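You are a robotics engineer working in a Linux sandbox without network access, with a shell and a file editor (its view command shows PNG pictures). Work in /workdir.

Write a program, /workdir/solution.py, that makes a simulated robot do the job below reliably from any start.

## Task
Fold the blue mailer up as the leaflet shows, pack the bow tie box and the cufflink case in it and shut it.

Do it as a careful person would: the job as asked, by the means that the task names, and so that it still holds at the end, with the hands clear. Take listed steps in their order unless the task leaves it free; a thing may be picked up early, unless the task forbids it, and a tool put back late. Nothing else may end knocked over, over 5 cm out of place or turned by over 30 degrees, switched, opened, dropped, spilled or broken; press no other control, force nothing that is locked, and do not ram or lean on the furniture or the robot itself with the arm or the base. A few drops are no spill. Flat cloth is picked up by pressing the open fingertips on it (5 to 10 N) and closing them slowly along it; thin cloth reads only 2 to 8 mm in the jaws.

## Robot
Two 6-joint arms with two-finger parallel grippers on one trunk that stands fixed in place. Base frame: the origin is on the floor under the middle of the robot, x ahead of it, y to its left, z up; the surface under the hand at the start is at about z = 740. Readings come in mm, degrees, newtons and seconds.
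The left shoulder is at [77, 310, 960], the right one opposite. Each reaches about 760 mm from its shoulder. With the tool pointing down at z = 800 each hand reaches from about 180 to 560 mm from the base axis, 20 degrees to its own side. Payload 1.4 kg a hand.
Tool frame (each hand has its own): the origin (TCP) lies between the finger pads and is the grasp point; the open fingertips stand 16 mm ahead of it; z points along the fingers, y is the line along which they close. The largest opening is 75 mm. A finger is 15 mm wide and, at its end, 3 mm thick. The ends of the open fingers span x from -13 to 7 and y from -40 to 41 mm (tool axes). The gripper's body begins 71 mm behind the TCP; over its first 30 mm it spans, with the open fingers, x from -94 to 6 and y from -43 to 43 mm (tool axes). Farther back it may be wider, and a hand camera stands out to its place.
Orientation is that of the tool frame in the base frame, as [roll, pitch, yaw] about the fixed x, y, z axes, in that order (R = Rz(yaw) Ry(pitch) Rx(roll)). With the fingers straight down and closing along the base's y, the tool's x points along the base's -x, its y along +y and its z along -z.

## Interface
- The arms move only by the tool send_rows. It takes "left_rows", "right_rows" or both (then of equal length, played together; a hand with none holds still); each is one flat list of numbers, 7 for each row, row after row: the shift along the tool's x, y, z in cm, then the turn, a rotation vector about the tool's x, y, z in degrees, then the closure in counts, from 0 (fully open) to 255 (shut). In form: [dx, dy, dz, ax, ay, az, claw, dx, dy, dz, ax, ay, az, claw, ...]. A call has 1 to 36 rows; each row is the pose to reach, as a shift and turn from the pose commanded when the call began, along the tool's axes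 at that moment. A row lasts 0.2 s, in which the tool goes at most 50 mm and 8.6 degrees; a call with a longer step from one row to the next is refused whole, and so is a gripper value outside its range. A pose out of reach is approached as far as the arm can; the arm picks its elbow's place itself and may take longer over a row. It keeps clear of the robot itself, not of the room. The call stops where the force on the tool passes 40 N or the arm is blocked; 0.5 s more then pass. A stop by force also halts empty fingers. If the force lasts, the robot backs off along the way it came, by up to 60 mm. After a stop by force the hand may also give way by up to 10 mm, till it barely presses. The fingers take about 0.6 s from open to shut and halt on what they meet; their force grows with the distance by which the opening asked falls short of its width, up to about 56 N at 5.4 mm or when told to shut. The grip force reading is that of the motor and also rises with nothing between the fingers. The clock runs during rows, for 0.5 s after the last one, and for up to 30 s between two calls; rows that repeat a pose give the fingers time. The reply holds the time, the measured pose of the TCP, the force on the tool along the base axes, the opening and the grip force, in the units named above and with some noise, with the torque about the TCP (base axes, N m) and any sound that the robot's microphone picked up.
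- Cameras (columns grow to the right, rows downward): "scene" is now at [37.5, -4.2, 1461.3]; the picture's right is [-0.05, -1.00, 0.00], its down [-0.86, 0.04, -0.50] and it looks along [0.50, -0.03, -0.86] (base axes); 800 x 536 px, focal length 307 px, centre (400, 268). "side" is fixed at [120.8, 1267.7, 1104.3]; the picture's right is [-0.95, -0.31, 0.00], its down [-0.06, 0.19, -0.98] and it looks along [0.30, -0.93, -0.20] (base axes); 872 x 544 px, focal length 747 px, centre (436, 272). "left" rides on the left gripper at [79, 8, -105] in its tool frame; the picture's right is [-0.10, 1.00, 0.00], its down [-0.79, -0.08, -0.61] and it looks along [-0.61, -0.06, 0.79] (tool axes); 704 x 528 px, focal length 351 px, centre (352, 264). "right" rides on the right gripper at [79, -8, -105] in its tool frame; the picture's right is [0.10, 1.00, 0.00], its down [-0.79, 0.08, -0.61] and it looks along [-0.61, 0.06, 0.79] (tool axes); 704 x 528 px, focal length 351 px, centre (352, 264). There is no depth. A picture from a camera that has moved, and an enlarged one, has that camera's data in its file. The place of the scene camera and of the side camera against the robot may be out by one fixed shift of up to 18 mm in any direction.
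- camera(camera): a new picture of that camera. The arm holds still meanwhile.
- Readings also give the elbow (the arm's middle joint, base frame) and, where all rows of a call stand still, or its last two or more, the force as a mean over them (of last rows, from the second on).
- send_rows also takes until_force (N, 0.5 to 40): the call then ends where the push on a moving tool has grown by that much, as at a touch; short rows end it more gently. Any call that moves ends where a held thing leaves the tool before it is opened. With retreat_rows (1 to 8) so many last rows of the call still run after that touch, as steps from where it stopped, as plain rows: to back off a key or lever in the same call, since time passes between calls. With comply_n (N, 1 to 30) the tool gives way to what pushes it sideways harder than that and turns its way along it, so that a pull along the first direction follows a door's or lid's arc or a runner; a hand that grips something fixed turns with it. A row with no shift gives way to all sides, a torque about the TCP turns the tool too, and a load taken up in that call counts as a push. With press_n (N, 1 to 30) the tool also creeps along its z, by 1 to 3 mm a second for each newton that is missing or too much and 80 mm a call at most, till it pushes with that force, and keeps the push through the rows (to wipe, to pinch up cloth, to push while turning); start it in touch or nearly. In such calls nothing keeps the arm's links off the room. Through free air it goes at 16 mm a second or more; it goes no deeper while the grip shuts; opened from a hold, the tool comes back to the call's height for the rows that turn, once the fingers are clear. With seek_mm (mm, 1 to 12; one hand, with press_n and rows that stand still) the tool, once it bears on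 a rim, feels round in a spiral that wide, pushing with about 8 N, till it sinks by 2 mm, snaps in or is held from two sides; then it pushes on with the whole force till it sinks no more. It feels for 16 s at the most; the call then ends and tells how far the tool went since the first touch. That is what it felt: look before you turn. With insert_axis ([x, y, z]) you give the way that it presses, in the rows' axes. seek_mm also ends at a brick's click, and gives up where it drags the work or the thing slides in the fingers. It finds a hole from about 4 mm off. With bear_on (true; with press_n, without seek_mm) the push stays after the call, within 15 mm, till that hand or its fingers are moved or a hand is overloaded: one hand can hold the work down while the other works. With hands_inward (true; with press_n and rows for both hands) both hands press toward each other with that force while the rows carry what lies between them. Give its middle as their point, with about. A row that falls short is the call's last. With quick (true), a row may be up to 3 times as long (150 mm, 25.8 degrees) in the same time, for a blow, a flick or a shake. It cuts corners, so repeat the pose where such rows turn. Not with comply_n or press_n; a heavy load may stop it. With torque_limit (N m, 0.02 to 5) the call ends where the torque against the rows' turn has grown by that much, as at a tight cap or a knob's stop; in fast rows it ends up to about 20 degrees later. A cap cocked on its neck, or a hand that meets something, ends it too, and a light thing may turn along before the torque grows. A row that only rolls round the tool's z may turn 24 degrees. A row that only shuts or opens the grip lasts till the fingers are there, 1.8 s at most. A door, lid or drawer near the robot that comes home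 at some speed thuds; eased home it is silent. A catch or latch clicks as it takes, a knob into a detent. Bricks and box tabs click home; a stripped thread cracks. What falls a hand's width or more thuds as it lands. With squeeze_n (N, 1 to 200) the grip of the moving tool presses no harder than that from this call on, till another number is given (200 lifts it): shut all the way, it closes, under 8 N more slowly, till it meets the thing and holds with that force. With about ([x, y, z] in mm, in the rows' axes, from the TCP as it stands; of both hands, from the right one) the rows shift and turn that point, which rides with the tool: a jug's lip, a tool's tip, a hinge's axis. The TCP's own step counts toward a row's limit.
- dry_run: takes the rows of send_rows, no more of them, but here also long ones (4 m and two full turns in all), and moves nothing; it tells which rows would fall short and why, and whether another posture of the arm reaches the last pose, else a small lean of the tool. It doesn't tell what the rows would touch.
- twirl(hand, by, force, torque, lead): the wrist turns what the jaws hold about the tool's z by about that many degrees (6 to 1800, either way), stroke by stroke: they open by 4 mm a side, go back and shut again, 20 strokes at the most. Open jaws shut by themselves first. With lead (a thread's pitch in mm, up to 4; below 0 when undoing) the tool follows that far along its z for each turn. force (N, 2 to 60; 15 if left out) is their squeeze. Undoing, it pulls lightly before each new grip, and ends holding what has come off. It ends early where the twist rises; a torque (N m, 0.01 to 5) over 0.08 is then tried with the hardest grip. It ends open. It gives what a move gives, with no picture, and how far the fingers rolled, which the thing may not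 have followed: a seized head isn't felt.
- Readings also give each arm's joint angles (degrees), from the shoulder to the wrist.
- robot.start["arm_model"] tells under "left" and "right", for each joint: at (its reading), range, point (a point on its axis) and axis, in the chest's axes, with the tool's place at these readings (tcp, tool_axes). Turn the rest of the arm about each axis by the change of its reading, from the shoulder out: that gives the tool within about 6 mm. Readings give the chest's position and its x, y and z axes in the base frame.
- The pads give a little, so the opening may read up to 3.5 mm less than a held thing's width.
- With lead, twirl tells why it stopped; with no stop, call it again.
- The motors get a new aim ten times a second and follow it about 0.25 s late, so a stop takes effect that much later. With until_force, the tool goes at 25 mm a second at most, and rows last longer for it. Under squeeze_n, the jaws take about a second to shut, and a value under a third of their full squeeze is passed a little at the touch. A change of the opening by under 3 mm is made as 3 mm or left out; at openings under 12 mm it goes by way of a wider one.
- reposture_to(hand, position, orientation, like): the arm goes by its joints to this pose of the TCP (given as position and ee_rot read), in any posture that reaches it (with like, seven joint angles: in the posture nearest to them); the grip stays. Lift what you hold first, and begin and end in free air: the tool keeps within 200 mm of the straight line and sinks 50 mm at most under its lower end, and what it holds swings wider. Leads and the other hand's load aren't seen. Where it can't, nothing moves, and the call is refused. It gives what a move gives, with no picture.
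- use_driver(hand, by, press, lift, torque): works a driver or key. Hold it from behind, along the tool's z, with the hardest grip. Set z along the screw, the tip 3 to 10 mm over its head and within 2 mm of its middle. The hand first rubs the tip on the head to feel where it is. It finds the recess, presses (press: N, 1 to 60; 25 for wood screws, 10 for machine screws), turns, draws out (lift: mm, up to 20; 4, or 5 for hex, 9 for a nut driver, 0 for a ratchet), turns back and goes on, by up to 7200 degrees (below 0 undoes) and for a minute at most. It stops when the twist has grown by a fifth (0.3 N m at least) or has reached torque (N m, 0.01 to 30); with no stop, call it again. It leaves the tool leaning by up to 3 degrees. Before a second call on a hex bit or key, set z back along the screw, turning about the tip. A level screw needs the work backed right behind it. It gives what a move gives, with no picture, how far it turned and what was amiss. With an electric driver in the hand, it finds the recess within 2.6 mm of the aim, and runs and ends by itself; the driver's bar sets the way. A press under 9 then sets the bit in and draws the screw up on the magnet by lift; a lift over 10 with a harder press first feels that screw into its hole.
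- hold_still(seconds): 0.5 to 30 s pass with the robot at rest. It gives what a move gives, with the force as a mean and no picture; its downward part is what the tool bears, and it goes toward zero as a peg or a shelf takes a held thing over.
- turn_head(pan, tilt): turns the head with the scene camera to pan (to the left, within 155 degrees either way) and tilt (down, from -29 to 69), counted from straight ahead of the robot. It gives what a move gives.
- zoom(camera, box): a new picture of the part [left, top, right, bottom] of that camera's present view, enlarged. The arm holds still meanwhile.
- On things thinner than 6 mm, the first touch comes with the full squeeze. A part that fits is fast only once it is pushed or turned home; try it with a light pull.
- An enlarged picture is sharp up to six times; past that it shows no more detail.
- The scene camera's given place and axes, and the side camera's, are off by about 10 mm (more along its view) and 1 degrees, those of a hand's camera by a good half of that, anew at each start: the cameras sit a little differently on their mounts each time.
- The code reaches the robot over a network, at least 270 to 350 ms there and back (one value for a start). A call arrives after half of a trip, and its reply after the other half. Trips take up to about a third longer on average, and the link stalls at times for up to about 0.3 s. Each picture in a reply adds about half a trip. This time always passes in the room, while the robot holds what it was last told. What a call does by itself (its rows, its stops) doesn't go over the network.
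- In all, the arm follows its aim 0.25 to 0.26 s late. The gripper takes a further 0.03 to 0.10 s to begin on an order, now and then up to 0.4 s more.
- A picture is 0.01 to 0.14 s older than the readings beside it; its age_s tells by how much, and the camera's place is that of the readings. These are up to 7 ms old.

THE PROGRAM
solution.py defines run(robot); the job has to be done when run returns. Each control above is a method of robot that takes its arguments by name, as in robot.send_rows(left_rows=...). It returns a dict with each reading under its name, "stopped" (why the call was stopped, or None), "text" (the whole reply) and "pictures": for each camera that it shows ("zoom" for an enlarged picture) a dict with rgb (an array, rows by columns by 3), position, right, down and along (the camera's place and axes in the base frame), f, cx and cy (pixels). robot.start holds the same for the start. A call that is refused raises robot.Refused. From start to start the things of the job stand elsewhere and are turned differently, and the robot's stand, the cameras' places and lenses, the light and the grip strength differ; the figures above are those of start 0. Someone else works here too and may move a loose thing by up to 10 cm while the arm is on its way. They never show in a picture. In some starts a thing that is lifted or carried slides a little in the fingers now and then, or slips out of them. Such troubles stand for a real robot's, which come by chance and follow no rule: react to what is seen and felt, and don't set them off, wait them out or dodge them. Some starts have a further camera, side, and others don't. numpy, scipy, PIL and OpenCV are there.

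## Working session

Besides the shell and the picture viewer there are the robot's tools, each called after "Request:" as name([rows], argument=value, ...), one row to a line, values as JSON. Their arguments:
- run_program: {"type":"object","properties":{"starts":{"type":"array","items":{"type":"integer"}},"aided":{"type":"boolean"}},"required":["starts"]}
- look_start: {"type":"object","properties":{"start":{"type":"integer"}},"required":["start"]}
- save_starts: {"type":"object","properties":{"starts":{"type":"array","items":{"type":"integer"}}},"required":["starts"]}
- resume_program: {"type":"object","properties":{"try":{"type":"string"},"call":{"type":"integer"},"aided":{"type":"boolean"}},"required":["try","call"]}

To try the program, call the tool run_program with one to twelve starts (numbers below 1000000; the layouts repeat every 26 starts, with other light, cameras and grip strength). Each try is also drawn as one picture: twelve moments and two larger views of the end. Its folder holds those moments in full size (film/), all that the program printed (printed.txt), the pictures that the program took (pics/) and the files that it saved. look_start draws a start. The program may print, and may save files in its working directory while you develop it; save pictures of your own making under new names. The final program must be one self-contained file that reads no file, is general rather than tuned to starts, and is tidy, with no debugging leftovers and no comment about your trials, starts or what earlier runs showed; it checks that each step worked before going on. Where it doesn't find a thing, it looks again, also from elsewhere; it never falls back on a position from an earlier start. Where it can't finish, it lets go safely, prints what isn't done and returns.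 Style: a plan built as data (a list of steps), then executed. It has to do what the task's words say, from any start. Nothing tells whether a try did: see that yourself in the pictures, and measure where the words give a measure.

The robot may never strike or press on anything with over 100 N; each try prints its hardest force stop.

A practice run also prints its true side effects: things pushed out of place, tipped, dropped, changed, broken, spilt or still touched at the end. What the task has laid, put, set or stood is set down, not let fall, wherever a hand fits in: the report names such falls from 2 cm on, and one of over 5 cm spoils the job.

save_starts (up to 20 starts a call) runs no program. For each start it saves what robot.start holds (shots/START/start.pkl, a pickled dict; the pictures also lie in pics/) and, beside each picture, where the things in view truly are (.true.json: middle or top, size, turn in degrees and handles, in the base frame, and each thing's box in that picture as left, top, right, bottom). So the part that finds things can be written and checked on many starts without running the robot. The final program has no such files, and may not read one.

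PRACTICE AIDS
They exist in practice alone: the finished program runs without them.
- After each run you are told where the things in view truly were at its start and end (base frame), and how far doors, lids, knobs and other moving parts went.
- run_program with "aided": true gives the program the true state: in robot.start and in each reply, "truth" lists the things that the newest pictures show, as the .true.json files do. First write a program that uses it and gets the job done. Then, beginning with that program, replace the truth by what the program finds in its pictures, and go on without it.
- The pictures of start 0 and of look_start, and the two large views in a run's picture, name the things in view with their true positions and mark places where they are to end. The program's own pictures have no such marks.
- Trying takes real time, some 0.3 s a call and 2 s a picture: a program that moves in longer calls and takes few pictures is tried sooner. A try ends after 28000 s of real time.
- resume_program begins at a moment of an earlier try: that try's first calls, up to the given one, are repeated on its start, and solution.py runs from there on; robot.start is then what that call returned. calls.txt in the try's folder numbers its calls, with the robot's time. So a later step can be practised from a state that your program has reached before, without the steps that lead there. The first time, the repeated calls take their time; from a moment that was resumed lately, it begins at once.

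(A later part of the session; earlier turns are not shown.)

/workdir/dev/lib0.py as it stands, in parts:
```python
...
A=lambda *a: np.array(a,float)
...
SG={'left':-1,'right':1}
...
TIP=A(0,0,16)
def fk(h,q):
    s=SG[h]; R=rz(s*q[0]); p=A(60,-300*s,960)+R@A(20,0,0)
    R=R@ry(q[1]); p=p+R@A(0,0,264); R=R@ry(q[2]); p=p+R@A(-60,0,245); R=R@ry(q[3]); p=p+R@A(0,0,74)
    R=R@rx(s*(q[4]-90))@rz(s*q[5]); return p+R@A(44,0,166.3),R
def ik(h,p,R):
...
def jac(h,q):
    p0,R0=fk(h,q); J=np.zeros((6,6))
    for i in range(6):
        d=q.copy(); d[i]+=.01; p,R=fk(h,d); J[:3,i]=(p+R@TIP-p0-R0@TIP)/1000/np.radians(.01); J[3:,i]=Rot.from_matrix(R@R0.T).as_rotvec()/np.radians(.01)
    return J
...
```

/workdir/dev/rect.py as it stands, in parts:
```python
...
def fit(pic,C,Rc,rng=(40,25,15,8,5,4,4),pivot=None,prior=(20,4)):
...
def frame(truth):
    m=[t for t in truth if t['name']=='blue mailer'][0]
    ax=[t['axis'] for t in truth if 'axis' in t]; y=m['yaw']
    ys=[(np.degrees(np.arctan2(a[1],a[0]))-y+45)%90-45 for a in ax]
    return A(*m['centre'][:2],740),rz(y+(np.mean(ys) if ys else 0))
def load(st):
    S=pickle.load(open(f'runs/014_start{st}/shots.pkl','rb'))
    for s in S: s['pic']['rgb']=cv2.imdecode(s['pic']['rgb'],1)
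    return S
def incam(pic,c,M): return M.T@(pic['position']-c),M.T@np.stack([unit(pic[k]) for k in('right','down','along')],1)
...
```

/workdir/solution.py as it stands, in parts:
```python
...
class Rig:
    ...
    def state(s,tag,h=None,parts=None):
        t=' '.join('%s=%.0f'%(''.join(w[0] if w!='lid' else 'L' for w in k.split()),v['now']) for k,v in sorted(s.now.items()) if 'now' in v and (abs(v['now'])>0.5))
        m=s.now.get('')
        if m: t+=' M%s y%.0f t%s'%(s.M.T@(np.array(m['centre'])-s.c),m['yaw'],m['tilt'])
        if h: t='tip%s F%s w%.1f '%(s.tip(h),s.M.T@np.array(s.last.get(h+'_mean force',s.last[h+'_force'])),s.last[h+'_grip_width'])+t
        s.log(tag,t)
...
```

View /workdir/view/a.png

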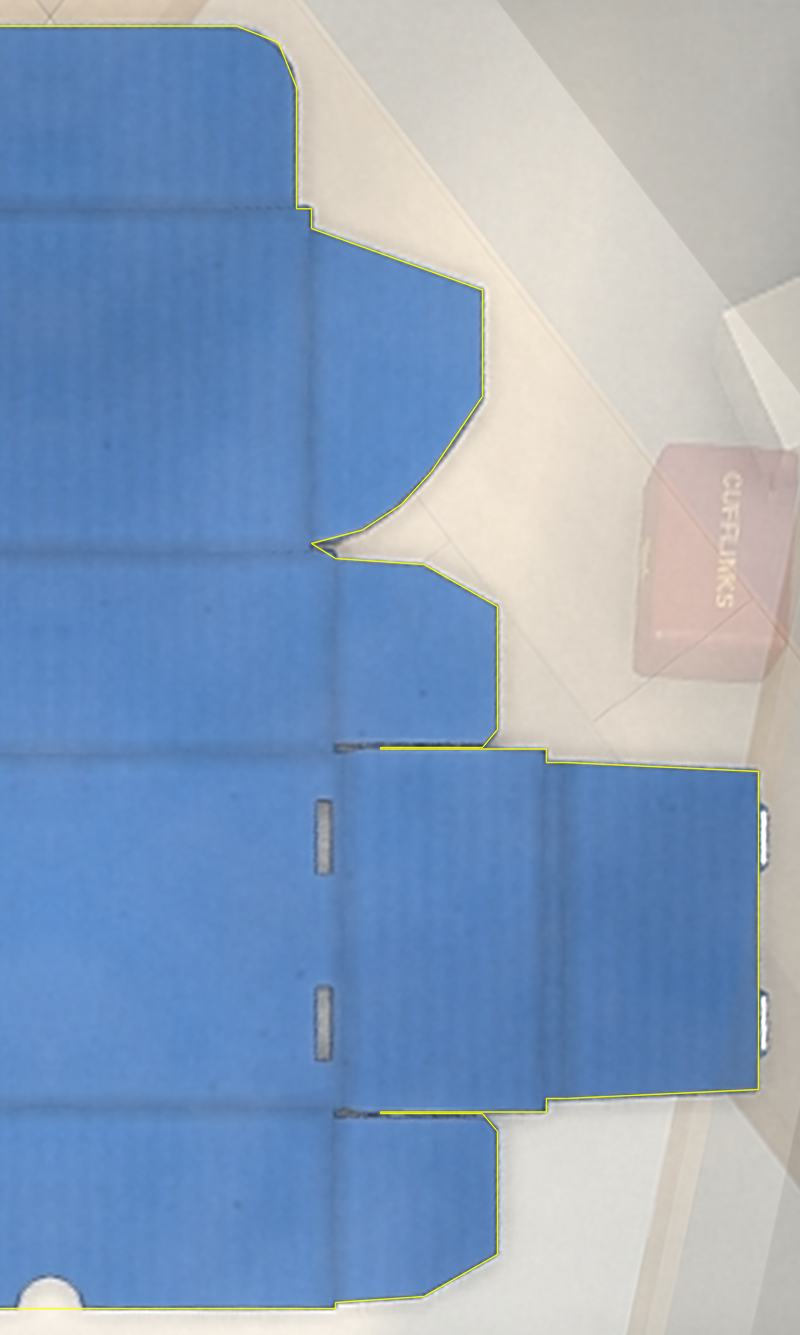

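```bash
cd /workdir && cat > dev/hid.py <<'E'
__name__='x'; exec(open('dev/rect.py').read())
np.set_printoptions(precision=2)
out=[]
for st in (1,22,4):
    S=load(st); c,M=frame(S[0]['truth'])
    for s in S:
        h=s['cam']
        if h not in SG: continue
        pic=s['pic']; C,Rc=incam(pic,c,M); L=s['last']; p=np.array(L[h+'_position']); R=Rot.from_euler('xyz',L[h+'_ee_rot'],degrees=True).as_matrix()
        piv=M.T@(p-c)
        (C2,R2),ok,e,P,N=fit(pic,C,Rc,pivot=piv,prior=(30,8),rng=(40,30,20,15,8,5,4,4))
        D=R2@Rc.T; dp=M@(C2+D@(piv-C)-piv); dr=M@Rot.from_matrix(D).as_rotvec(degrees=True)
        q=np.delete(L[h+'_joint angles'],2)
        print(st,h[0],s['tag'][:2],'n',ok.sum(),'e %.2f'%np.median(abs(e)),'dp',dp.round(1),'dr',dr,'tool',R.T@dr,'dq',np.degrees(np.linalg.solve(jac(h,q),np.r_[dp/1000+np.cross(np.radians(dr),R@TIP/1000),np.radians(dr)])).round(1))
        out.append((st,h,q,s['tag'][2],p,R,c+M@C2,M@R2,pic['position'],M@Rc,np.median(abs(e)),ok.sum()))
pickle.dump(out,open('/tmp/hid.pkl','wb'))
E
python3 dev/hid.py | cut -c1-170
```

```text
1 l (0, 0) n 224 e 0.18 dp [ 4.3 13.7  1.2] dr [ 3.86  1.11 -1.01] tool [-3.73  1.06  1.46] dq [-0.8  3.8 -7.3  6.8  1.9 -2. ]
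1 l (0, 1) n 224 e 0.19 dp [ 3.3 11.1  0.7] dr [ 3.71  1.19 -1.48] tool [-3.56  1.24  1.79] dq [-0.5  4.1 -7.6  6.8  1.8 -2.1]
1 l (1, 0) n 150 e 0.13 dp [ 4.4 14.  -6.3] dr [ 3.78  0.96 -0.6 ] tool [-3.67  1.17  0.84] dq [-1.   1.6 -2.8  4.9  1.5 -2.5]
1 l (1, 1) n 149 e 0.16 dp [ 2.3 12.1 -6.6] dr [ 3.94  1.06 -0.83] tool [-3.86  1.23  0.99] dq [-0.6  1.7 -3.   5.   1.7 -2.2]
1 l (2, 0) n 174 e 0.13 dp [ 4.7 13.3 -1.1] dr [ 4.34  0.44 -0.9 ] tool [-3.48  0.52  2.74] dq [-0.7  1.4 -2.6  4.3  1.5 -2.2]
1 l (2, 1) n 173 e 0.14 dp [ 6.6 14.9 -2. ] dr [ 4.43  0.58 -0.54] tool [-3.73  0.53  2.47] dq [-1.   1.6 -2.7  4.3  1.5 -2.1]
1 l (3, 0) n 286 e 0.26 dp [ 5.1  6.6 -2.9] dr [ 2.96  1.36 -1.01] tool [1.6  3.   0.26] dq [-0.4  2.9 -5.1  5.6  1.5 -1.9]
1 l (3, 1) n 290 e 0.21 dp [ 6.7  7.9 -2.5] dr [ 2.83  1.24 -0.61] tool [ 1.41  2.82 -0.  ] dq [-0.7  2.8 -5.1  5.5  1.4 -1.8]
1 l (5, 0) n 168 e 0.18 dp [ 3.6 10.2  0.9] dr [ 3.58  0.8  -1.78] tool [-3.81 -0.98  1.09] dq [-0.4  3.1 -5.9  6.   2.5 -1.8]
1 l (5, 1) n 162 e 0.14 dp [ 5.5 11.4  0.7] dr [ 3.45  0.94 -1.29] tool [-3.66 -0.88  0.55] dq [-0.7  3.2 -6.   6.   2.3 -1.7]
1 r (0, 0) n 238 e 0.21 dp [ 0.1 -9.8  4. ] dr [-0.25  1.24  3.91] tool [-0.18  1.29 -3.9 ] dq [-1.3  0.4 -1.3  2.  -0.8 -5.1]
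1 r (0, 1) n 229 e 0.23 dp [ 0.5 -8.1  3.4] dr [-0.26  1.33  4.35] tool [-0.12  1.27 -4.37] dq [-0.9  0.6 -1.5  2.  -0.7 -5.3]
1 r (1, 0) n 228 e 0.21 dp [-1.  -8.6 -0.1] dr [-0.59 -0.44  3.81] tool [-0.09  1.13 -3.71] dq [-1.   0.2 -0.7  1.9 -0.8 -5.1]
1 r (1, 1) n 229 e 0.18 dp [ -0.2 -10.4   0.7] dr [-0.5  -0.54  3.39] tool [-0.09  0.91 -3.35] dq [-1.4  0.1 -0.7  1.9 -0.8 -5. ]
1 r (2, 0) n 196 e 0.18 dp [  0.1 -13.   -0.1] dr [-2.61  1.    3.88] tool [ 0.58  1.05 -4.63] dq [-1.4 -0.4  0.2  1.  -0.7 -5.6]
1 r (2, 1) n 195 e 0.20 dp [ -0.2 -11.8  -0.3] dr [-2.64  1.24  4.36] tool [ 0.46  1.2  -5.09] dq [-1.2 -0.2  0.   1.1 -0.7 -5.9]
1 r (3, 0) n 300 e 0.27 dp [ 5.2 -1.8  2. ] dr [ 1.35 -0.18  3.72] tool [-1.46 -1.28 -3.45] dq [-0.9  1.4 -2.7  3.2 -1.5 -5.1]
1 r (3, 1) n 312 e 0.26 dp [ 5.5 -3.4  2.3] dr [ 1.32 -0.24  3.42] tool [-1.34 -1.37 -3.14] dq [-1.2  1.5 -2.8  3.2 -1.6 -5. ]
1 r (5, 0) n 121 e 0.23 dp [ 2.2 -6.6  6.2] dr [0.53 0.99 3.62] tool [ 0.66  0.78 -3.65] dq [-0.8  0.8 -2.4  2.7  0.  -4.5]
1 r (5, 1) n 142 e 0.23 dp [ 1.4 -5.1  6.8] dr [0.36 0.88 4.08] tool [ 0.77  0.57 -4.08] dq [-0.4  0.6 -2.3  2.7  0.2 -4.5]
22 l (1, 0) n 188 e 0.18 dp [ 1.2  8.8 -7.4] dr [ 2.07  1.06 -2.  ] tool [-1.77  1.78  1.77] dq [-0.7  1.9 -2.5  3.3  0.  -3.1]
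22 l (1, 1) n 186 e 0.15 dp [-0.8  6.8 -7.5] dr [ 2.01  1.16 -2.44] tool [-1.69  2.06  2.06] dq [-0.4  2.  -2.6  3.5 -0.  -3.2]
22 l (2, 0) n 181 e 0.12 dp [ 4.  12.6 -8. ] dr [ 3.26  1.54 -1.97] tool [-2.02  1.6   3.2 ] dq [-1.1  1.7 -1.6  2.3 -0.1 -3.4]
22 l (2, 1) n 159 e 0.11 dp [ 2.  10.7 -7.5] dr [ 3.28  1.68 -2.11] tool [-2.03  1.62  3.36] dq [-0.8  1.8 -1.9  2.5  0.  -3.2]
22 l (3, 0) n 259 e 0.23 dp [ 2.   4.3 -4.2] dr [ 1.76  1.03 -2.2 ] tool [1.95 1.71 1.5 ] dq [-0.2  2.5 -4.1  4.4  0.7 -2.9]
22 l (3, 1) n 255 e 0.23 dp [ 2.8  6.9 -4.8] dr [ 1.77  1.22 -1.91] tool [1.9  1.81 1.18] dq [-0.5  2.6 -4.1  4.4  0.7 -2.9]
22 l (5, 0) n 158 e 0.38 dp [-0.   5.1 -1.2] dr [ 0.79  1.76 -2.13] tool [-1.88  0.96  1.95] dq [-0.4  2.9 -4.6  3.9  0.2 -2.5]
22 l (5, 1) n 175 e 0.36 dp [ 1.6  7.  -1. ] dr [ 0.79  1.59 -1.89] tool [-1.72  0.95  1.69] dq [-0.7  2.8 -4.7  3.9  0.1 -2.6]
22 r (0, 0) n 253 e 0.16 dp [-3.4 -4.6  5.7] dr [-0.5   0.2  -4.08] tool [0.97 0.2  4.  ] dq [-0.4 -1.1  0.5  1.2  0.7  3.6]
22 r (0, 1) n 243 e 0.16 dp [-2.  -5.8  5.2] dr [-0.6   0.36 -4.52] tool [0.96 0.36 4.46] dq [-0.7 -0.8  0.2  1.3  0.7  3.8]
22 r (1, 0) n 182 e 0.17 dp [-2.4 -9.9  4.4] dr [-0.06  2.2  -4.07] tool [0.95 0.29 4.52] dq [-1.3 -1.2  0.8  1.4  0.3  3. ]
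22 r (1, 1) n 183 e 0.16 dp [-3.8 -7.9  3.9] dr [-0.26  2.13 -3.64] tool [0.92 0.53 4.09] dq [-1.  -1.1  0.9  1.5  0.3  2.8]
22 r (2, 0) n 163 e 0.12 dp [-4.3 -7.9  2.5] dr [ 0.62  0.3  -3.59] tool [1.07 0.33 3.48] dq [-0.5 -1.5  1.7  0.6  0.5  3.2]
22 r (2, 1) n 169 e 0.13 dp [-3.1 -9.7  3.1] dr [ 0.69  0.32 -3.97] tool [1.13 0.32 3.87] dq [-0.9 -1.6  1.7  0.6  0.4  3.3]
22 r (3, 0) n 293 e 0.18 dp [ 0.6 -9.9  6. ] dr [-0.32  2.5  -3.96] tool [-0.41  0.4   4.66] dq [-1.2  0.6 -2.6  3.2  0.2  3. ]
22 r (3, 1) n 257 e 0.21 dp [ 0.2 -7.6  5.3] dr [-0.52  2.45 -3.63] tool [-0.6   0.44  4.35] dq [-0.9  0.6 -2.5  3.1  0.2  3. ]
22 r (5, 0) n 155 e 0.33 dp [ 0.8 -3.8  7.4] dr [-1.49  0.26 -4.03] tool [0.68 0.01 4.25] dq [-0.6 -0.8 -0.4  1.7  0.6  3.6]
22 r (5, 1) n 164 e 0.31 dp [ 1.6 -5.6  7.9] dr [-1.38  0.31 -4.48] tool [ 0.6  -0.01  4.66] dq [-0.9 -0.8 -0.4  1.7  0.5  3.7]
4 l (0, 0) n 201 e 0.11 dp [10.1  6.  -6.1] dr [-0.55 -0.08  3.4 ] tool [ 0.16 -0.08 -3.44] dq [-1.8  1.  -0.1 -1.2 -0.3  1.6]
4 l (0, 1) n 206 e 0.11 dp [ 9.1  2.9 -7.1] dr [-0.45  0.01  3.04] tool [ 0.22  0.03 -3.06] dq [-1.4  1.3 -0.4 -1.1 -0.3  1.7]
4 l (1, 0) n 141 e 0.11 dp [12.9  3.6 -5. ] dr [-0.7   1.13  3.1 ] tool [ 0.03 -0.3  -3.36] dq [-1.6  2.3 -2.  -0.1 -0.5  1.9]
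4 l (1, 1) n 139 e 0.13 dp [10.8  1.6 -5.8] dr [-0.39  1.16  3.04] tool [-0.11 -0.1  -3.27] dq [-1.2  2.3 -2.  -0.  -0.2  2.1]
4 l (2, 0) n 144 e 0.11 dp [11.5  5.4 -3.5] dr [-1.2   0.18  2.35] tool [ 0.    0.14 -2.64] dq [-2.1  0.8 -0.3 -1.1 -0.8  0.6]
4 l (2, 1) n 134 e 0.10 dp [12.1  6.6 -4.3] dr [-0.94  0.17  2.97] tool [-0.45  0.25 -3.08] dq [-2.2  1.1 -0.6 -0.7 -0.5  1. ]
4 l (3, 0) n 211 e 0.16 dp [ -1.  -10.8  -1.5] dr [-0.79  1.31  3.17] tool [-0.16 -0.9  -3.4 ] dq [ 1.1  0.6 -0.5 -1.1 -0.7  4.8]
4 l (3, 1) n 228 e 0.19 dp [ 0.3 -8.7 -0.4] dr [-1.06  1.27  3.33] tool [-0.43 -0.96 -3.57] dq [ 0.7  0.5 -0.5 -1.1 -0.7  4.7]
4 l (5, 0) n 129 e 0.14 dp [ 8.4  6.6 -8.1] dr [ 0.58 -0.16  3.22] tool [ 0.08 -0.12 -3.27] dq [-1.6  1.   0.1 -1.2  0.3  1.7]
4 l (5, 1) n 119 e 0.17 dp [ 9.5  8.6 -8.6] dr [0.62 0.03 3.6 ] tool [ 0.14  0.12 -3.65] dq [-2.   1.2 -0.  -1.1  0.2  1.7]
4 r (0, 0) n 195 e 0.28 dp [-1.   0.4  3.5] dr [-0.53 -2.78  5.29] tool [-0.08 -2.72 -5.35] dq [ 1.2 -2.   2.2 -2.4  1.7 -4.3]
4 r (0, 1) n 192 e 0.24 dp [-2.2  2.   2.8] dr [-0.51 -2.63  5.75] tool [ 0.07 -2.75 -5.72] dq [ 1.5 -1.9  2.2 -2.4  1.8 -4.4]
4 r (1, 0) n 149 e 0.10 dp [-3.6 -0.9  2.1] dr [-1.19 -4.79  4.62] tool [ 0.08 -2.52 -6.27] dq [ 1.3 -2.3  3.  -3.   2.1 -4.6]
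4 r (1, 1) n 154 e 0.10 dp [-1.8 -2.6  2.4] dr [-1.14 -4.8   4.27] tool [ 0.07 -2.65 -5.97] dq [ 0.9 -2.3  2.8 -2.8  2.1 -4.6]
4 r (2, 0) n 174 e 0.09 dp [-3.7 -0.4  4.2] dr [-1.93 -2.68  4.51] tool [-0.36 -2.6  -4.94] dq [ 1.4 -1.6  2.2 -2.2  2.2 -4.2]
4 r (2, 1) n 173 e 0.12 dp [-5.1 -0.9  3.5] dr [-1.76 -2.52  5.34] tool [-0.67 -2.64 -5.53] dq [ 1.5 -1.9  2.9 -2.9  1.9 -4.8]
4 r (3, 0) n 279 e 0.19 dp [6.1 5.  5.1] dr [ 0.17 -4.26  5.37] tool [ 1.5  -0.03 -6.69] dq [ 0.8 -1.2  0.8 -1.4  0.8 -5.2]
4 r (3, 1) n 274 e 0.16 dp [7.5 3.  6. ] dr [ 0.11 -4.39  4.85] tool [ 1.67 -0.21 -6.32] dq [ 0.4 -1.2  0.7 -1.4  0.7 -5.1]
4 r (5, 0) n 224 e 0.30 dp [-1.2 -0.7  0.1] dr [ 0.81 -3.24  5.43] tool [-1.21 -3.01 -5.49] dq [ 1.  -2.1  2.7 -3.2  1.9 -4.2]
4 r (5, 1) n 222 e 0.32 dp [-2.4  0.9  0.1] dr [ 0.82 -3.29  5.81] tool [-1.18 -3.12 -5.84] dq [ 1.4 -2.1  2.7 -3.3  2.  -4.2]
```

```bash
cd /workdir && cat > dev/hid2.py <<'E'
__name__='x'; exec(open('dev/rect.py').read())
np.set_printoptions(precision=2)
O=pickle.load(open('/tmp/hid.pkl','rb'))
for mode in ('q','q+base','tool+base'):
  print(mode)
  for st in (1,22,4):
    for h in SG:
        D=[o for o in O if o[0]==st and o[1]==h]
        def res(x):
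            r=[]
            for _,_,q,sg,p,R,C2,R2,C,Rc,e,n in D:
                q=ik(h,p,R); ct=R.T@(C-p); Rt=R.T@Rc
                p1,R1=fk(h,q+(x[:6] if mode[0]=='q' else 0)-x[12:18]*sg)
                if 'base' in mode: B=Rot.from_rotvec(x[21:24],degrees=True).as_matrix(); o=A(60,-300*SG[h],900); p1=o+B@(p1-o)+x[18:21]; R1=B@R1
                Cm=p1+R1@(ct+x[6:9]); Rm=R1@Rot.from_rotvec(x[9:12],degrees=True).as_matrix()@Rt
                r.append(np.r_[(Cm+Rm@Rc.T@(p-C))-(C2+R2@Rc.T@(p-C)),4*Rot.from_matrix(Rm@R2.T).as_rotvec(degrees=True)])
            return np.array(r)
        pr=np.r_[[3]*6,[4]*3,[.7 if mode[0]=='q' else 5]*3,[.4]*6,[5]*3,[.7]*3]
        x=least_squares(lambda x:np.r_[res(x).ravel(),x/pr],np.zeros(24),loss='soft_l1').x
        print(st,h[0],'rms',res(x).std(0).round(1),'dq',x[:6].round(1),'cam',x[6:9].round(1),x[9:12].round(1),'bl',x[12:18].round(1),x[18:].round(1) if 'base' in mode else '')
E
python3 dev/hid2.py | cut -c1-220
```

```text
q
1 l rms [1.6 1.8 0.9 0.5 1.  0.4] dq [-0.3  3.1 -3.6  3.9  1.7 -1.7] cam [-3.   2.3 -7.6] [-0.1 -0.2 -0.1] bl [ 0.2  0.1 -0.   0.   0.   0. ] 
1 r rms [1.4 2.  1.  0.6 0.7 0.4] dq [-0.6  1.3 -1.7  2.2 -0.7 -4.7] cam [ 0.4 -2.8 -3.1] [-0.  -0.8  0. ] bl [ 0.1  0.  -0.   0.   0.   0.1] 
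22 l rms [1.6 2.2 1.6 0.3 0.6 0.7] dq [-0.5  2.  -2.6  3.1  0.5 -2.8] cam [-1.1  1.1 -1. ] [0.3 0.3 0. ] bl [0.1 0.  0.  0.  0.  0. ] 
22 r rms [0.8 1.2 1.1 0.4 0.6 0.6] dq [-0.4  0.3 -0.2  0.7  0.4  3.4] cam [ 1.1 -3.6 -7.5] [ 0.  -0.2  0.3] bl [0.2 0.  0.  0.  0.  0.1] 
4 l rms [1.2 0.7 0.7 0.3 0.5 0.7] dq [-0.7 -0.2  0.5 -0.1 -0.6  2.4] cam [-9.9  1.6  7.2] [-0.2 -0.5 -0.2] bl [ 0.2  0.1 -0.   0.   0.   0. ] 
4 r rms [0.7 0.6 1.2 1.  1.  0.7] dq [ 1.2 -0.8  1.5 -2.6  1.3 -4.6] cam [ 1.7 -2.1 -3.9] [ 0.1 -0.6 -0. ] bl [ 0.2  0.   0.  -0.   0.   0.1] 
q+base
1 l rms [0.6 0.5 0.5 0.3 0.9 0.3] dq [ 0.2 -0.1  0.2  3.1  1.4 -1.2] cam [-0.5  2.6 -4.1] [-0.2 -0.2 -0.1] bl [ 0.2  0.1 -0.   0.   0.   0. ] [12.2 -2.9 -3.5  0.4 -0.1 -0. ]
1 r rms [0.5 0.5 0.5 0.5 0.6 0.4] dq [-0.2 -0.9  1.5  1.4 -0.8 -4.3] cam [ 1.7 -1.5 -4.7] [ 0.  -0.7 -0. ] bl [ 0.2  0.1 -0.   0.   0.   0. ] [13.3  0.7 -4.2 -0.  -0.3 -0. ]
22 l rms [0.1 0.2 0.3 0.4 0.4 0.2] dq [-0.3 -0.   1.3  1.4 -0.1 -2.5] cam [0.9 1.  0.3] [0.4 0.3 0. ] bl [ 0.2  0.1 -0.  -0.   0.   0. ] [10.3 -3.5 -0.   0.5 -0.7  0. ]
22 r rms [0.5 0.2 0.2 0.5 0.4 0.2] dq [-0.3 -0.6  1.4  0.4 -0.2  3.7] cam [ 1.6 -3.3 -7.1] [-0.  -0.1  0.3] bl [0.2 0.1 0.  0.  0.  0. ] [ 6.2 -0.4 -2.1 -0.5 -0.5 -0. ]
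4 l rms [0.5 0.6 0.2 0.3 0.4 0.6] dq [-0.6 -1.4  1.   0.7 -0.9  2.6] cam [-10.5   1.3   4.4] [-0.2 -0.5 -0.2] bl [0.2 0.  0.  0.  0.  0. ] [ 3.4 -1.  -9.2  0.3 -0.2  0. ]
4 r rms [0.6 0.5 0.7 0.7 0.8 0.5] dq [ 0.7 -0.2  1.  -2.3  0.6 -4.8] cam [ 1.3 -2.7 -3.8] [-0.1 -0.6  0. ] bl [0.2 0.  0.  0.  0.  0.1] [-2.4  1.1  0.  -0.5 -0.7  0. ]
tool+base
1 l rms [1.9 2.1 2.4 0.4 1.6 0.8] dq [0. 0. 0. 0. 0. 0.] cam [-0.4  6.3  2.5] [-0.2 -0.7  1.4] bl [ 0.2  0.1 -0.1  0.   0.   0. ] [ 3.5  1.5 29.8  3.4  1.7  0.3]
1 r rms [1.9 2.  2.1 1.7 0.6 0.9] dq [0. 0. 0. 0. 0. 0.] cam [  0.  -12.5  -1.5] [-0.  -0.7 -4.4] bl [ 0.1  0.1 -0.   0.   0.   0. ] [ 1.8 -1.  11.1 -0.   1.8 -0.2]
22 l rms [0.7 1.6 1.5 1.1 0.9 0.5] dq [0. 0. 0. 0. 0. 0.] cam [-0.1  6.9  2.4] [0.4 0.  2.7] bl [ 0.1  0.1 -0.1 -0.   0.   0. ] [ 1.6 -0.5 18.8  1.9  1.8  0.5]
22 r rms [1.2 1.  0.8 0.8 0.5 0.3] dq [0. 0. 0. 0. 0. 0.] cam [ 2.2  3.5 -5.2] [-0.1 -0.2  3.9] bl [0.2 0.  0.  0.  0.  0.1] [-1.  -1.4  7.2 -0.9  0.6 -0.4]
4 l rms [1.  1.3 1.3 0.8 0.5 1. ] dq [0. 0. 0. 0. 0. 0.] cam [-10.5  -2.7   4.9] [-0.2 -0.3 -2.7] bl [0.2 0.  0.  0.  0.  0. ] [-2.5 -0.7 -2.  -0.3  0.3  0.6]
4 r rms [1.5 0.5 1.5 0.9 0.9 0.9] dq [0. 0. 0. 0. 0. 0.] cam [ -0.6 -12.1  -6.2] [-0.2 -0.5 -4.7] bl [ 0.2  0.   0.  -0.  -0.   0.1] [  0.7   1.3 -15.6  -0.1  -2.3   0.8]
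```

```bash
cd /workdir
mkdir -p src && cat > src/1_geom.py <<'E'
"""Fold the blue mailer, pack the bow tie box and the cufflink case in it and shut it.

Lengths are in mm, angles in degrees, forces in newtons. The mailer's own frame has its origin
on the table under the middle of the floor panel, u along the floor and v toward the lid.
"""
from collections import namedtuple

import cv2
import numpy as np
from scipy.ndimage import map_coordinates
from scipy.spatial.transform import Rotation

TABLE = 740.0
CARD = 3.0
LEFT, RIGHT = -1, 1
SIDES = (LEFT, RIGHT)


class Setback(Exception):
    """A step did not have its effect."""


# ---------------------------------------------------------------- geometry

def vec(*values):
    return np.array(values, float)


X, Y, Z = np.eye(3)


def sin(angle):
    return np.sin(np.radians(angle))


def cos(angle):
    return np.cos(np.radians(angle))


def wrap(angle, period=360):
    return (angle + period / 2) % period - period / 2


def unit(v):
    return v / (np.linalg.norm(v, axis=-1, keepdims=True) + 1e-12)


def turn(rotvec):
    """The matrix of a rotation vector."""
    return cv2.Rodrigues(np.radians(rotvec))[0]


def rotvec(matrix):
    return Rotation.from_matrix(matrix).as_rotvec(degrees=True)


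def tool_axes(along, camera_side):
    """Tool axes with the fingers along one direction and the hand camera toward another."""
    z = unit(vec(*along))
    x = unit(vec(*camera_side) - z * np.dot(camera_side, z))
    return np.column_stack([x, np.cross(z, x), z])


def solve(residuals, x, mean, sigma, scale, rounds=3):
    """Gauss-Newton with a Cauchy loss on the residuals and a normal prior on x."""
    x = np.array(x, float)
    for _ in range(rounds):
        r = residuals(x)
        slopes = np.column_stack([(residuals(x + d) - r) / 0.02 for d in 0.02 * np.eye(len(x))])
        weighted = slopes.T / (scale ** 2 + r ** 2)
        prior = 1 / np.square(sigma)
        x -= np.linalg.solve(weighted @ slopes + np.diag(prior), weighted @ r + prior * (x - mean))
    return x


# ---------------------------------------------------------------- the arm's kinematics

JOINT_MIN = vec(-148, -88, 2, -88, 2, -118)
JOINT_MAX = vec(173, 118, 175, 88, 178, 118)
LINKS = [vec(20, 0, 0), vec(0, 0, 264), vec(-60, 0, 245), vec(0, 0, 74), vec(0, 0, 0),
         vec(44, 0, 182.3)]
TCP_TO_TIP = vec(0, 0, 16)


def shoulder(side):
    return vec(60, -300 * side, 960)


def forward(side, joints):
    """The fingertip's place, the tool's axes, and each joint's place and axis."""
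    place, axes, hinges = shoulder(side), np.eye(3), []
    for axis, angle, link in zip((side * Z, Y, Y, Y, side * X, side * Z),
                                 joints - vec(0, 0, 0, 0, 90, 0), LINKS):
        hinges.append((place, axes @ axis))
        axes = axes @ turn(axis * angle)
        place = place + axes @ link
    return place, axes, hinges


def inverse(side, tip, axes):
    """The joint angles for a fingertip pose, or None if the arm cannot take it."""
    wrist = tip - axes @ LINKS[5] - shoulder(side)
    swing = np.degrees(np.arctan2(wrist[1], wrist[0]))
    local = turn(-swing * Z) @ axes
    lean = -np.degrees(np.arcsin(local[1, 2]))
    pitch = np.degrees(np.arctan2(local[0, 2], local[2, 2])) % 360
    rest = turn(-lean * X) @ turn(-pitch * Y) @ local
    roll = np.degrees(np.arctan2(rest[1, 0], rest[0, 0]))
    out = np.hypot(*wrist[:2]) - LINKS[0][0] - LINKS[3][2] * sin(pitch)
    up = wrist[2] - LINKS[3][2] * cos(pitch)
    upper, fore = LINKS[1][2], np.linalg.norm(LINKS[2])
    bend = (out ** 2 + up ** 2 - upper ** 2 - fore ** 2) / (2 * upper * fore)
    if abs(bend) > 0.985:
        return None
    lift = np.degrees(np.arctan2(out, up)
                      - np.arctan2(fore * np.sqrt(1 - bend ** 2), upper + fore * bend))
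    elbow = np.degrees(np.arccos(bend) + np.arctan2(-LINKS[2][0], LINKS[2][2]))
    joints = vec(side * swing, lift, elbow, pitch - lift - elbow, 90 + side * lean, side * roll)
    return joints if np.all((joints > JOINT_MIN) & (joints < JOINT_MAX)) else None


# ---------------------------------------------------------------- the mailer

Panel = namedtuple('Panel', 'parent hinge outward outline')


def blank_panels():
    """The panels of the flat blank, parents first. Paired ones are named (name, side)."""
    def across(*half):
        return list(half) + [(-u, v) for u, v in reversed(half)]

    def along(*half):
        return list(half) + [(u, -v) for u, v in reversed(half)]

    def panel(parent, hinge, outward, outline):
        outline = np.array(outline, float)
        if cv2.contourArea(outline.astype(np.float32), oriented=True) < 0:
            outline = outline[::-1]
        return Panel(parent, hinge * outward + CARD / 2 * Z, outward, outline)

    panels = {
        'floor': panel(None, 0, Y, across((98.2, -59), (98.2, 59))),
        'front': panel('floor', 59, -Y, across((95, -126), (95, -59))),
        'back': panel('floor', 59, Y, across((95, 59), (95, 126))),
        'lid': panel('back', 126, Y, across((87, 126), (87, 240.6))),
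        'tuck': panel('lid', 240.6, Y, across((82, 240.6), (82, 281), (76, 296), (62, 301.5))),
    }
    ear = [(95, 61.5), (144, 61.5), (149, 67), (149, 108), (124.5, 122), (95, 124)]
    wing = [(87, 129), (104, 133.5), (117, 142), (127, 153), (144, 178), (144, 213.5), (87, 234)]
    for s in SIDES:
        for name, parent, hinge, outline in (
                ('front ear', 'front', 95, [(u, -v) for u, v in ear]),
                ('back ear', 'back', 95, ear),
                ('wing', 'lid', 87, wing),
                ('outer', 'floor', 98.2, along((98.2, 60.5), (165.3, 60.5))),
                ('top', ('outer', s), 165.3, along((165.3, 56), (172, 56))),
                ('inner', ('top', s), 172, along((172, 56), (236, 53)))):
            panels[name, s] = panel(parent, hinge, s * X, [(s * u, v) for u, v in outline])
    return panels


PANELS = blank_panels()


class Body:
    """Something that stands on the table; its state holds x, y, yaw and any crease angles."""

    def __init__(self, state):
        self.state = dict(state)

    def __getitem__(self, key):
        return self.state.get(key, 0.0)

    def but(self, changes):
        return type(self)({**self.state, **dict(changes)})

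    @property
    def origin(self):
        return vec(self['x'], self['y'], TABLE)

    @property
    def axes(self):
        return turn(self['yaw'] * Z)

    def world(self, point):
        return self.origin + np.asarray(point, float) @ self.axes.T

    def local(self, point):
        return (point - self.origin) @ self.axes


class Mailer(Body):
    def frames(self):
        """For each panel, the turn and shift that take the flat blank to its place."""
        frames = {'floor': (self.axes, self.origin)}
        for name, panel in PANELS.items():
            if panel.parent:
                axes, origin = frames[panel.parent]
                fold = turn(self[name] * vec(panel.outward[1], -panel.outward[0], 0))
                frames[name] = axes @ fold, origin + axes @ (panel.hinge - fold @ panel.hinge)
        return frames
E
cat > /tmp/a.py <<'E'
import pickle
exec(open('src/1_geom.py').read())
np.set_printoptions(precision=2,suppress=True)
T=[]
for st in (1,22,4):
    S=pickle.load(open(f'runs/014_start{st}/shots.pkl','rb'))
    for h,sd in(('left',-1),('right',1)):
        L=[s for s in S if s['cam']==h]
        s=L[0]; q=np.delete(s['last'][h+'_joint angles'],2); tip,R,_=forward(sd,q)
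        p=s['pic']; Rc=np.column_stack([p[k] for k in('right','down','along')])
        print(tip-R@TCP_TO_TIP-s['last'][h+'_position'],inverse(sd,tip,R)-q,R.T@(p['position']-tip),rotvec(R.T@Rc),p['f'])
        im=np.max([cv2.imdecode(s['pic']['rgb'],1) for s in L if s['tag'][0]%2==0],0)
        T.append(cv2.resize(im[180:330,210:510,::-1],None,fx=2,fy=2,interpolation=cv2.INTER_CUBIC))
cv2.imwrite('view/a.png',np.vstack([np.hstack(T[i:i+2]) for i in(0,2,4)]))
E
python3 /tmp/a.py
```

```text
[-0.13  0.1  -0.15] [ 0. -0.  0.  0.  0.  0.] [  79.58    7.66 -120.08] [-28.5  -31.29  91.64] 351.3
[-0.14  0.1  -0.09] [-0.  0. -0.  0.  0. -0.] [  79.28   -7.69 -119.5 ] [-30.53 -27.61  81.02] 351.3
[-0.09 -0.06 -0.31] [ 0.  0.  0. -0.  0.  0.] [  79.35    8.02 -120.69] [-28.41 -31.33  91.79] 351.3
[-0.16  0.17 -0.39] [-0.  0. -0.  0.  0. -0.] [  78.99   -7.77 -119.98] [-30.59 -27.78  81.15] 351.3
[-0.08 -0.06  0.16] [ 0. -0. -0.  0.  0. -0.] [  79.16    7.38 -119.44] [-28.53 -31.35  91.84] 351.3
[ 0.07 -0.2  -0.13] [ 0. -0.  0. -0.  0.  0.] [  79.54   -7.36 -119.54] [-30.63 -27.68  81.05] 351.3
```

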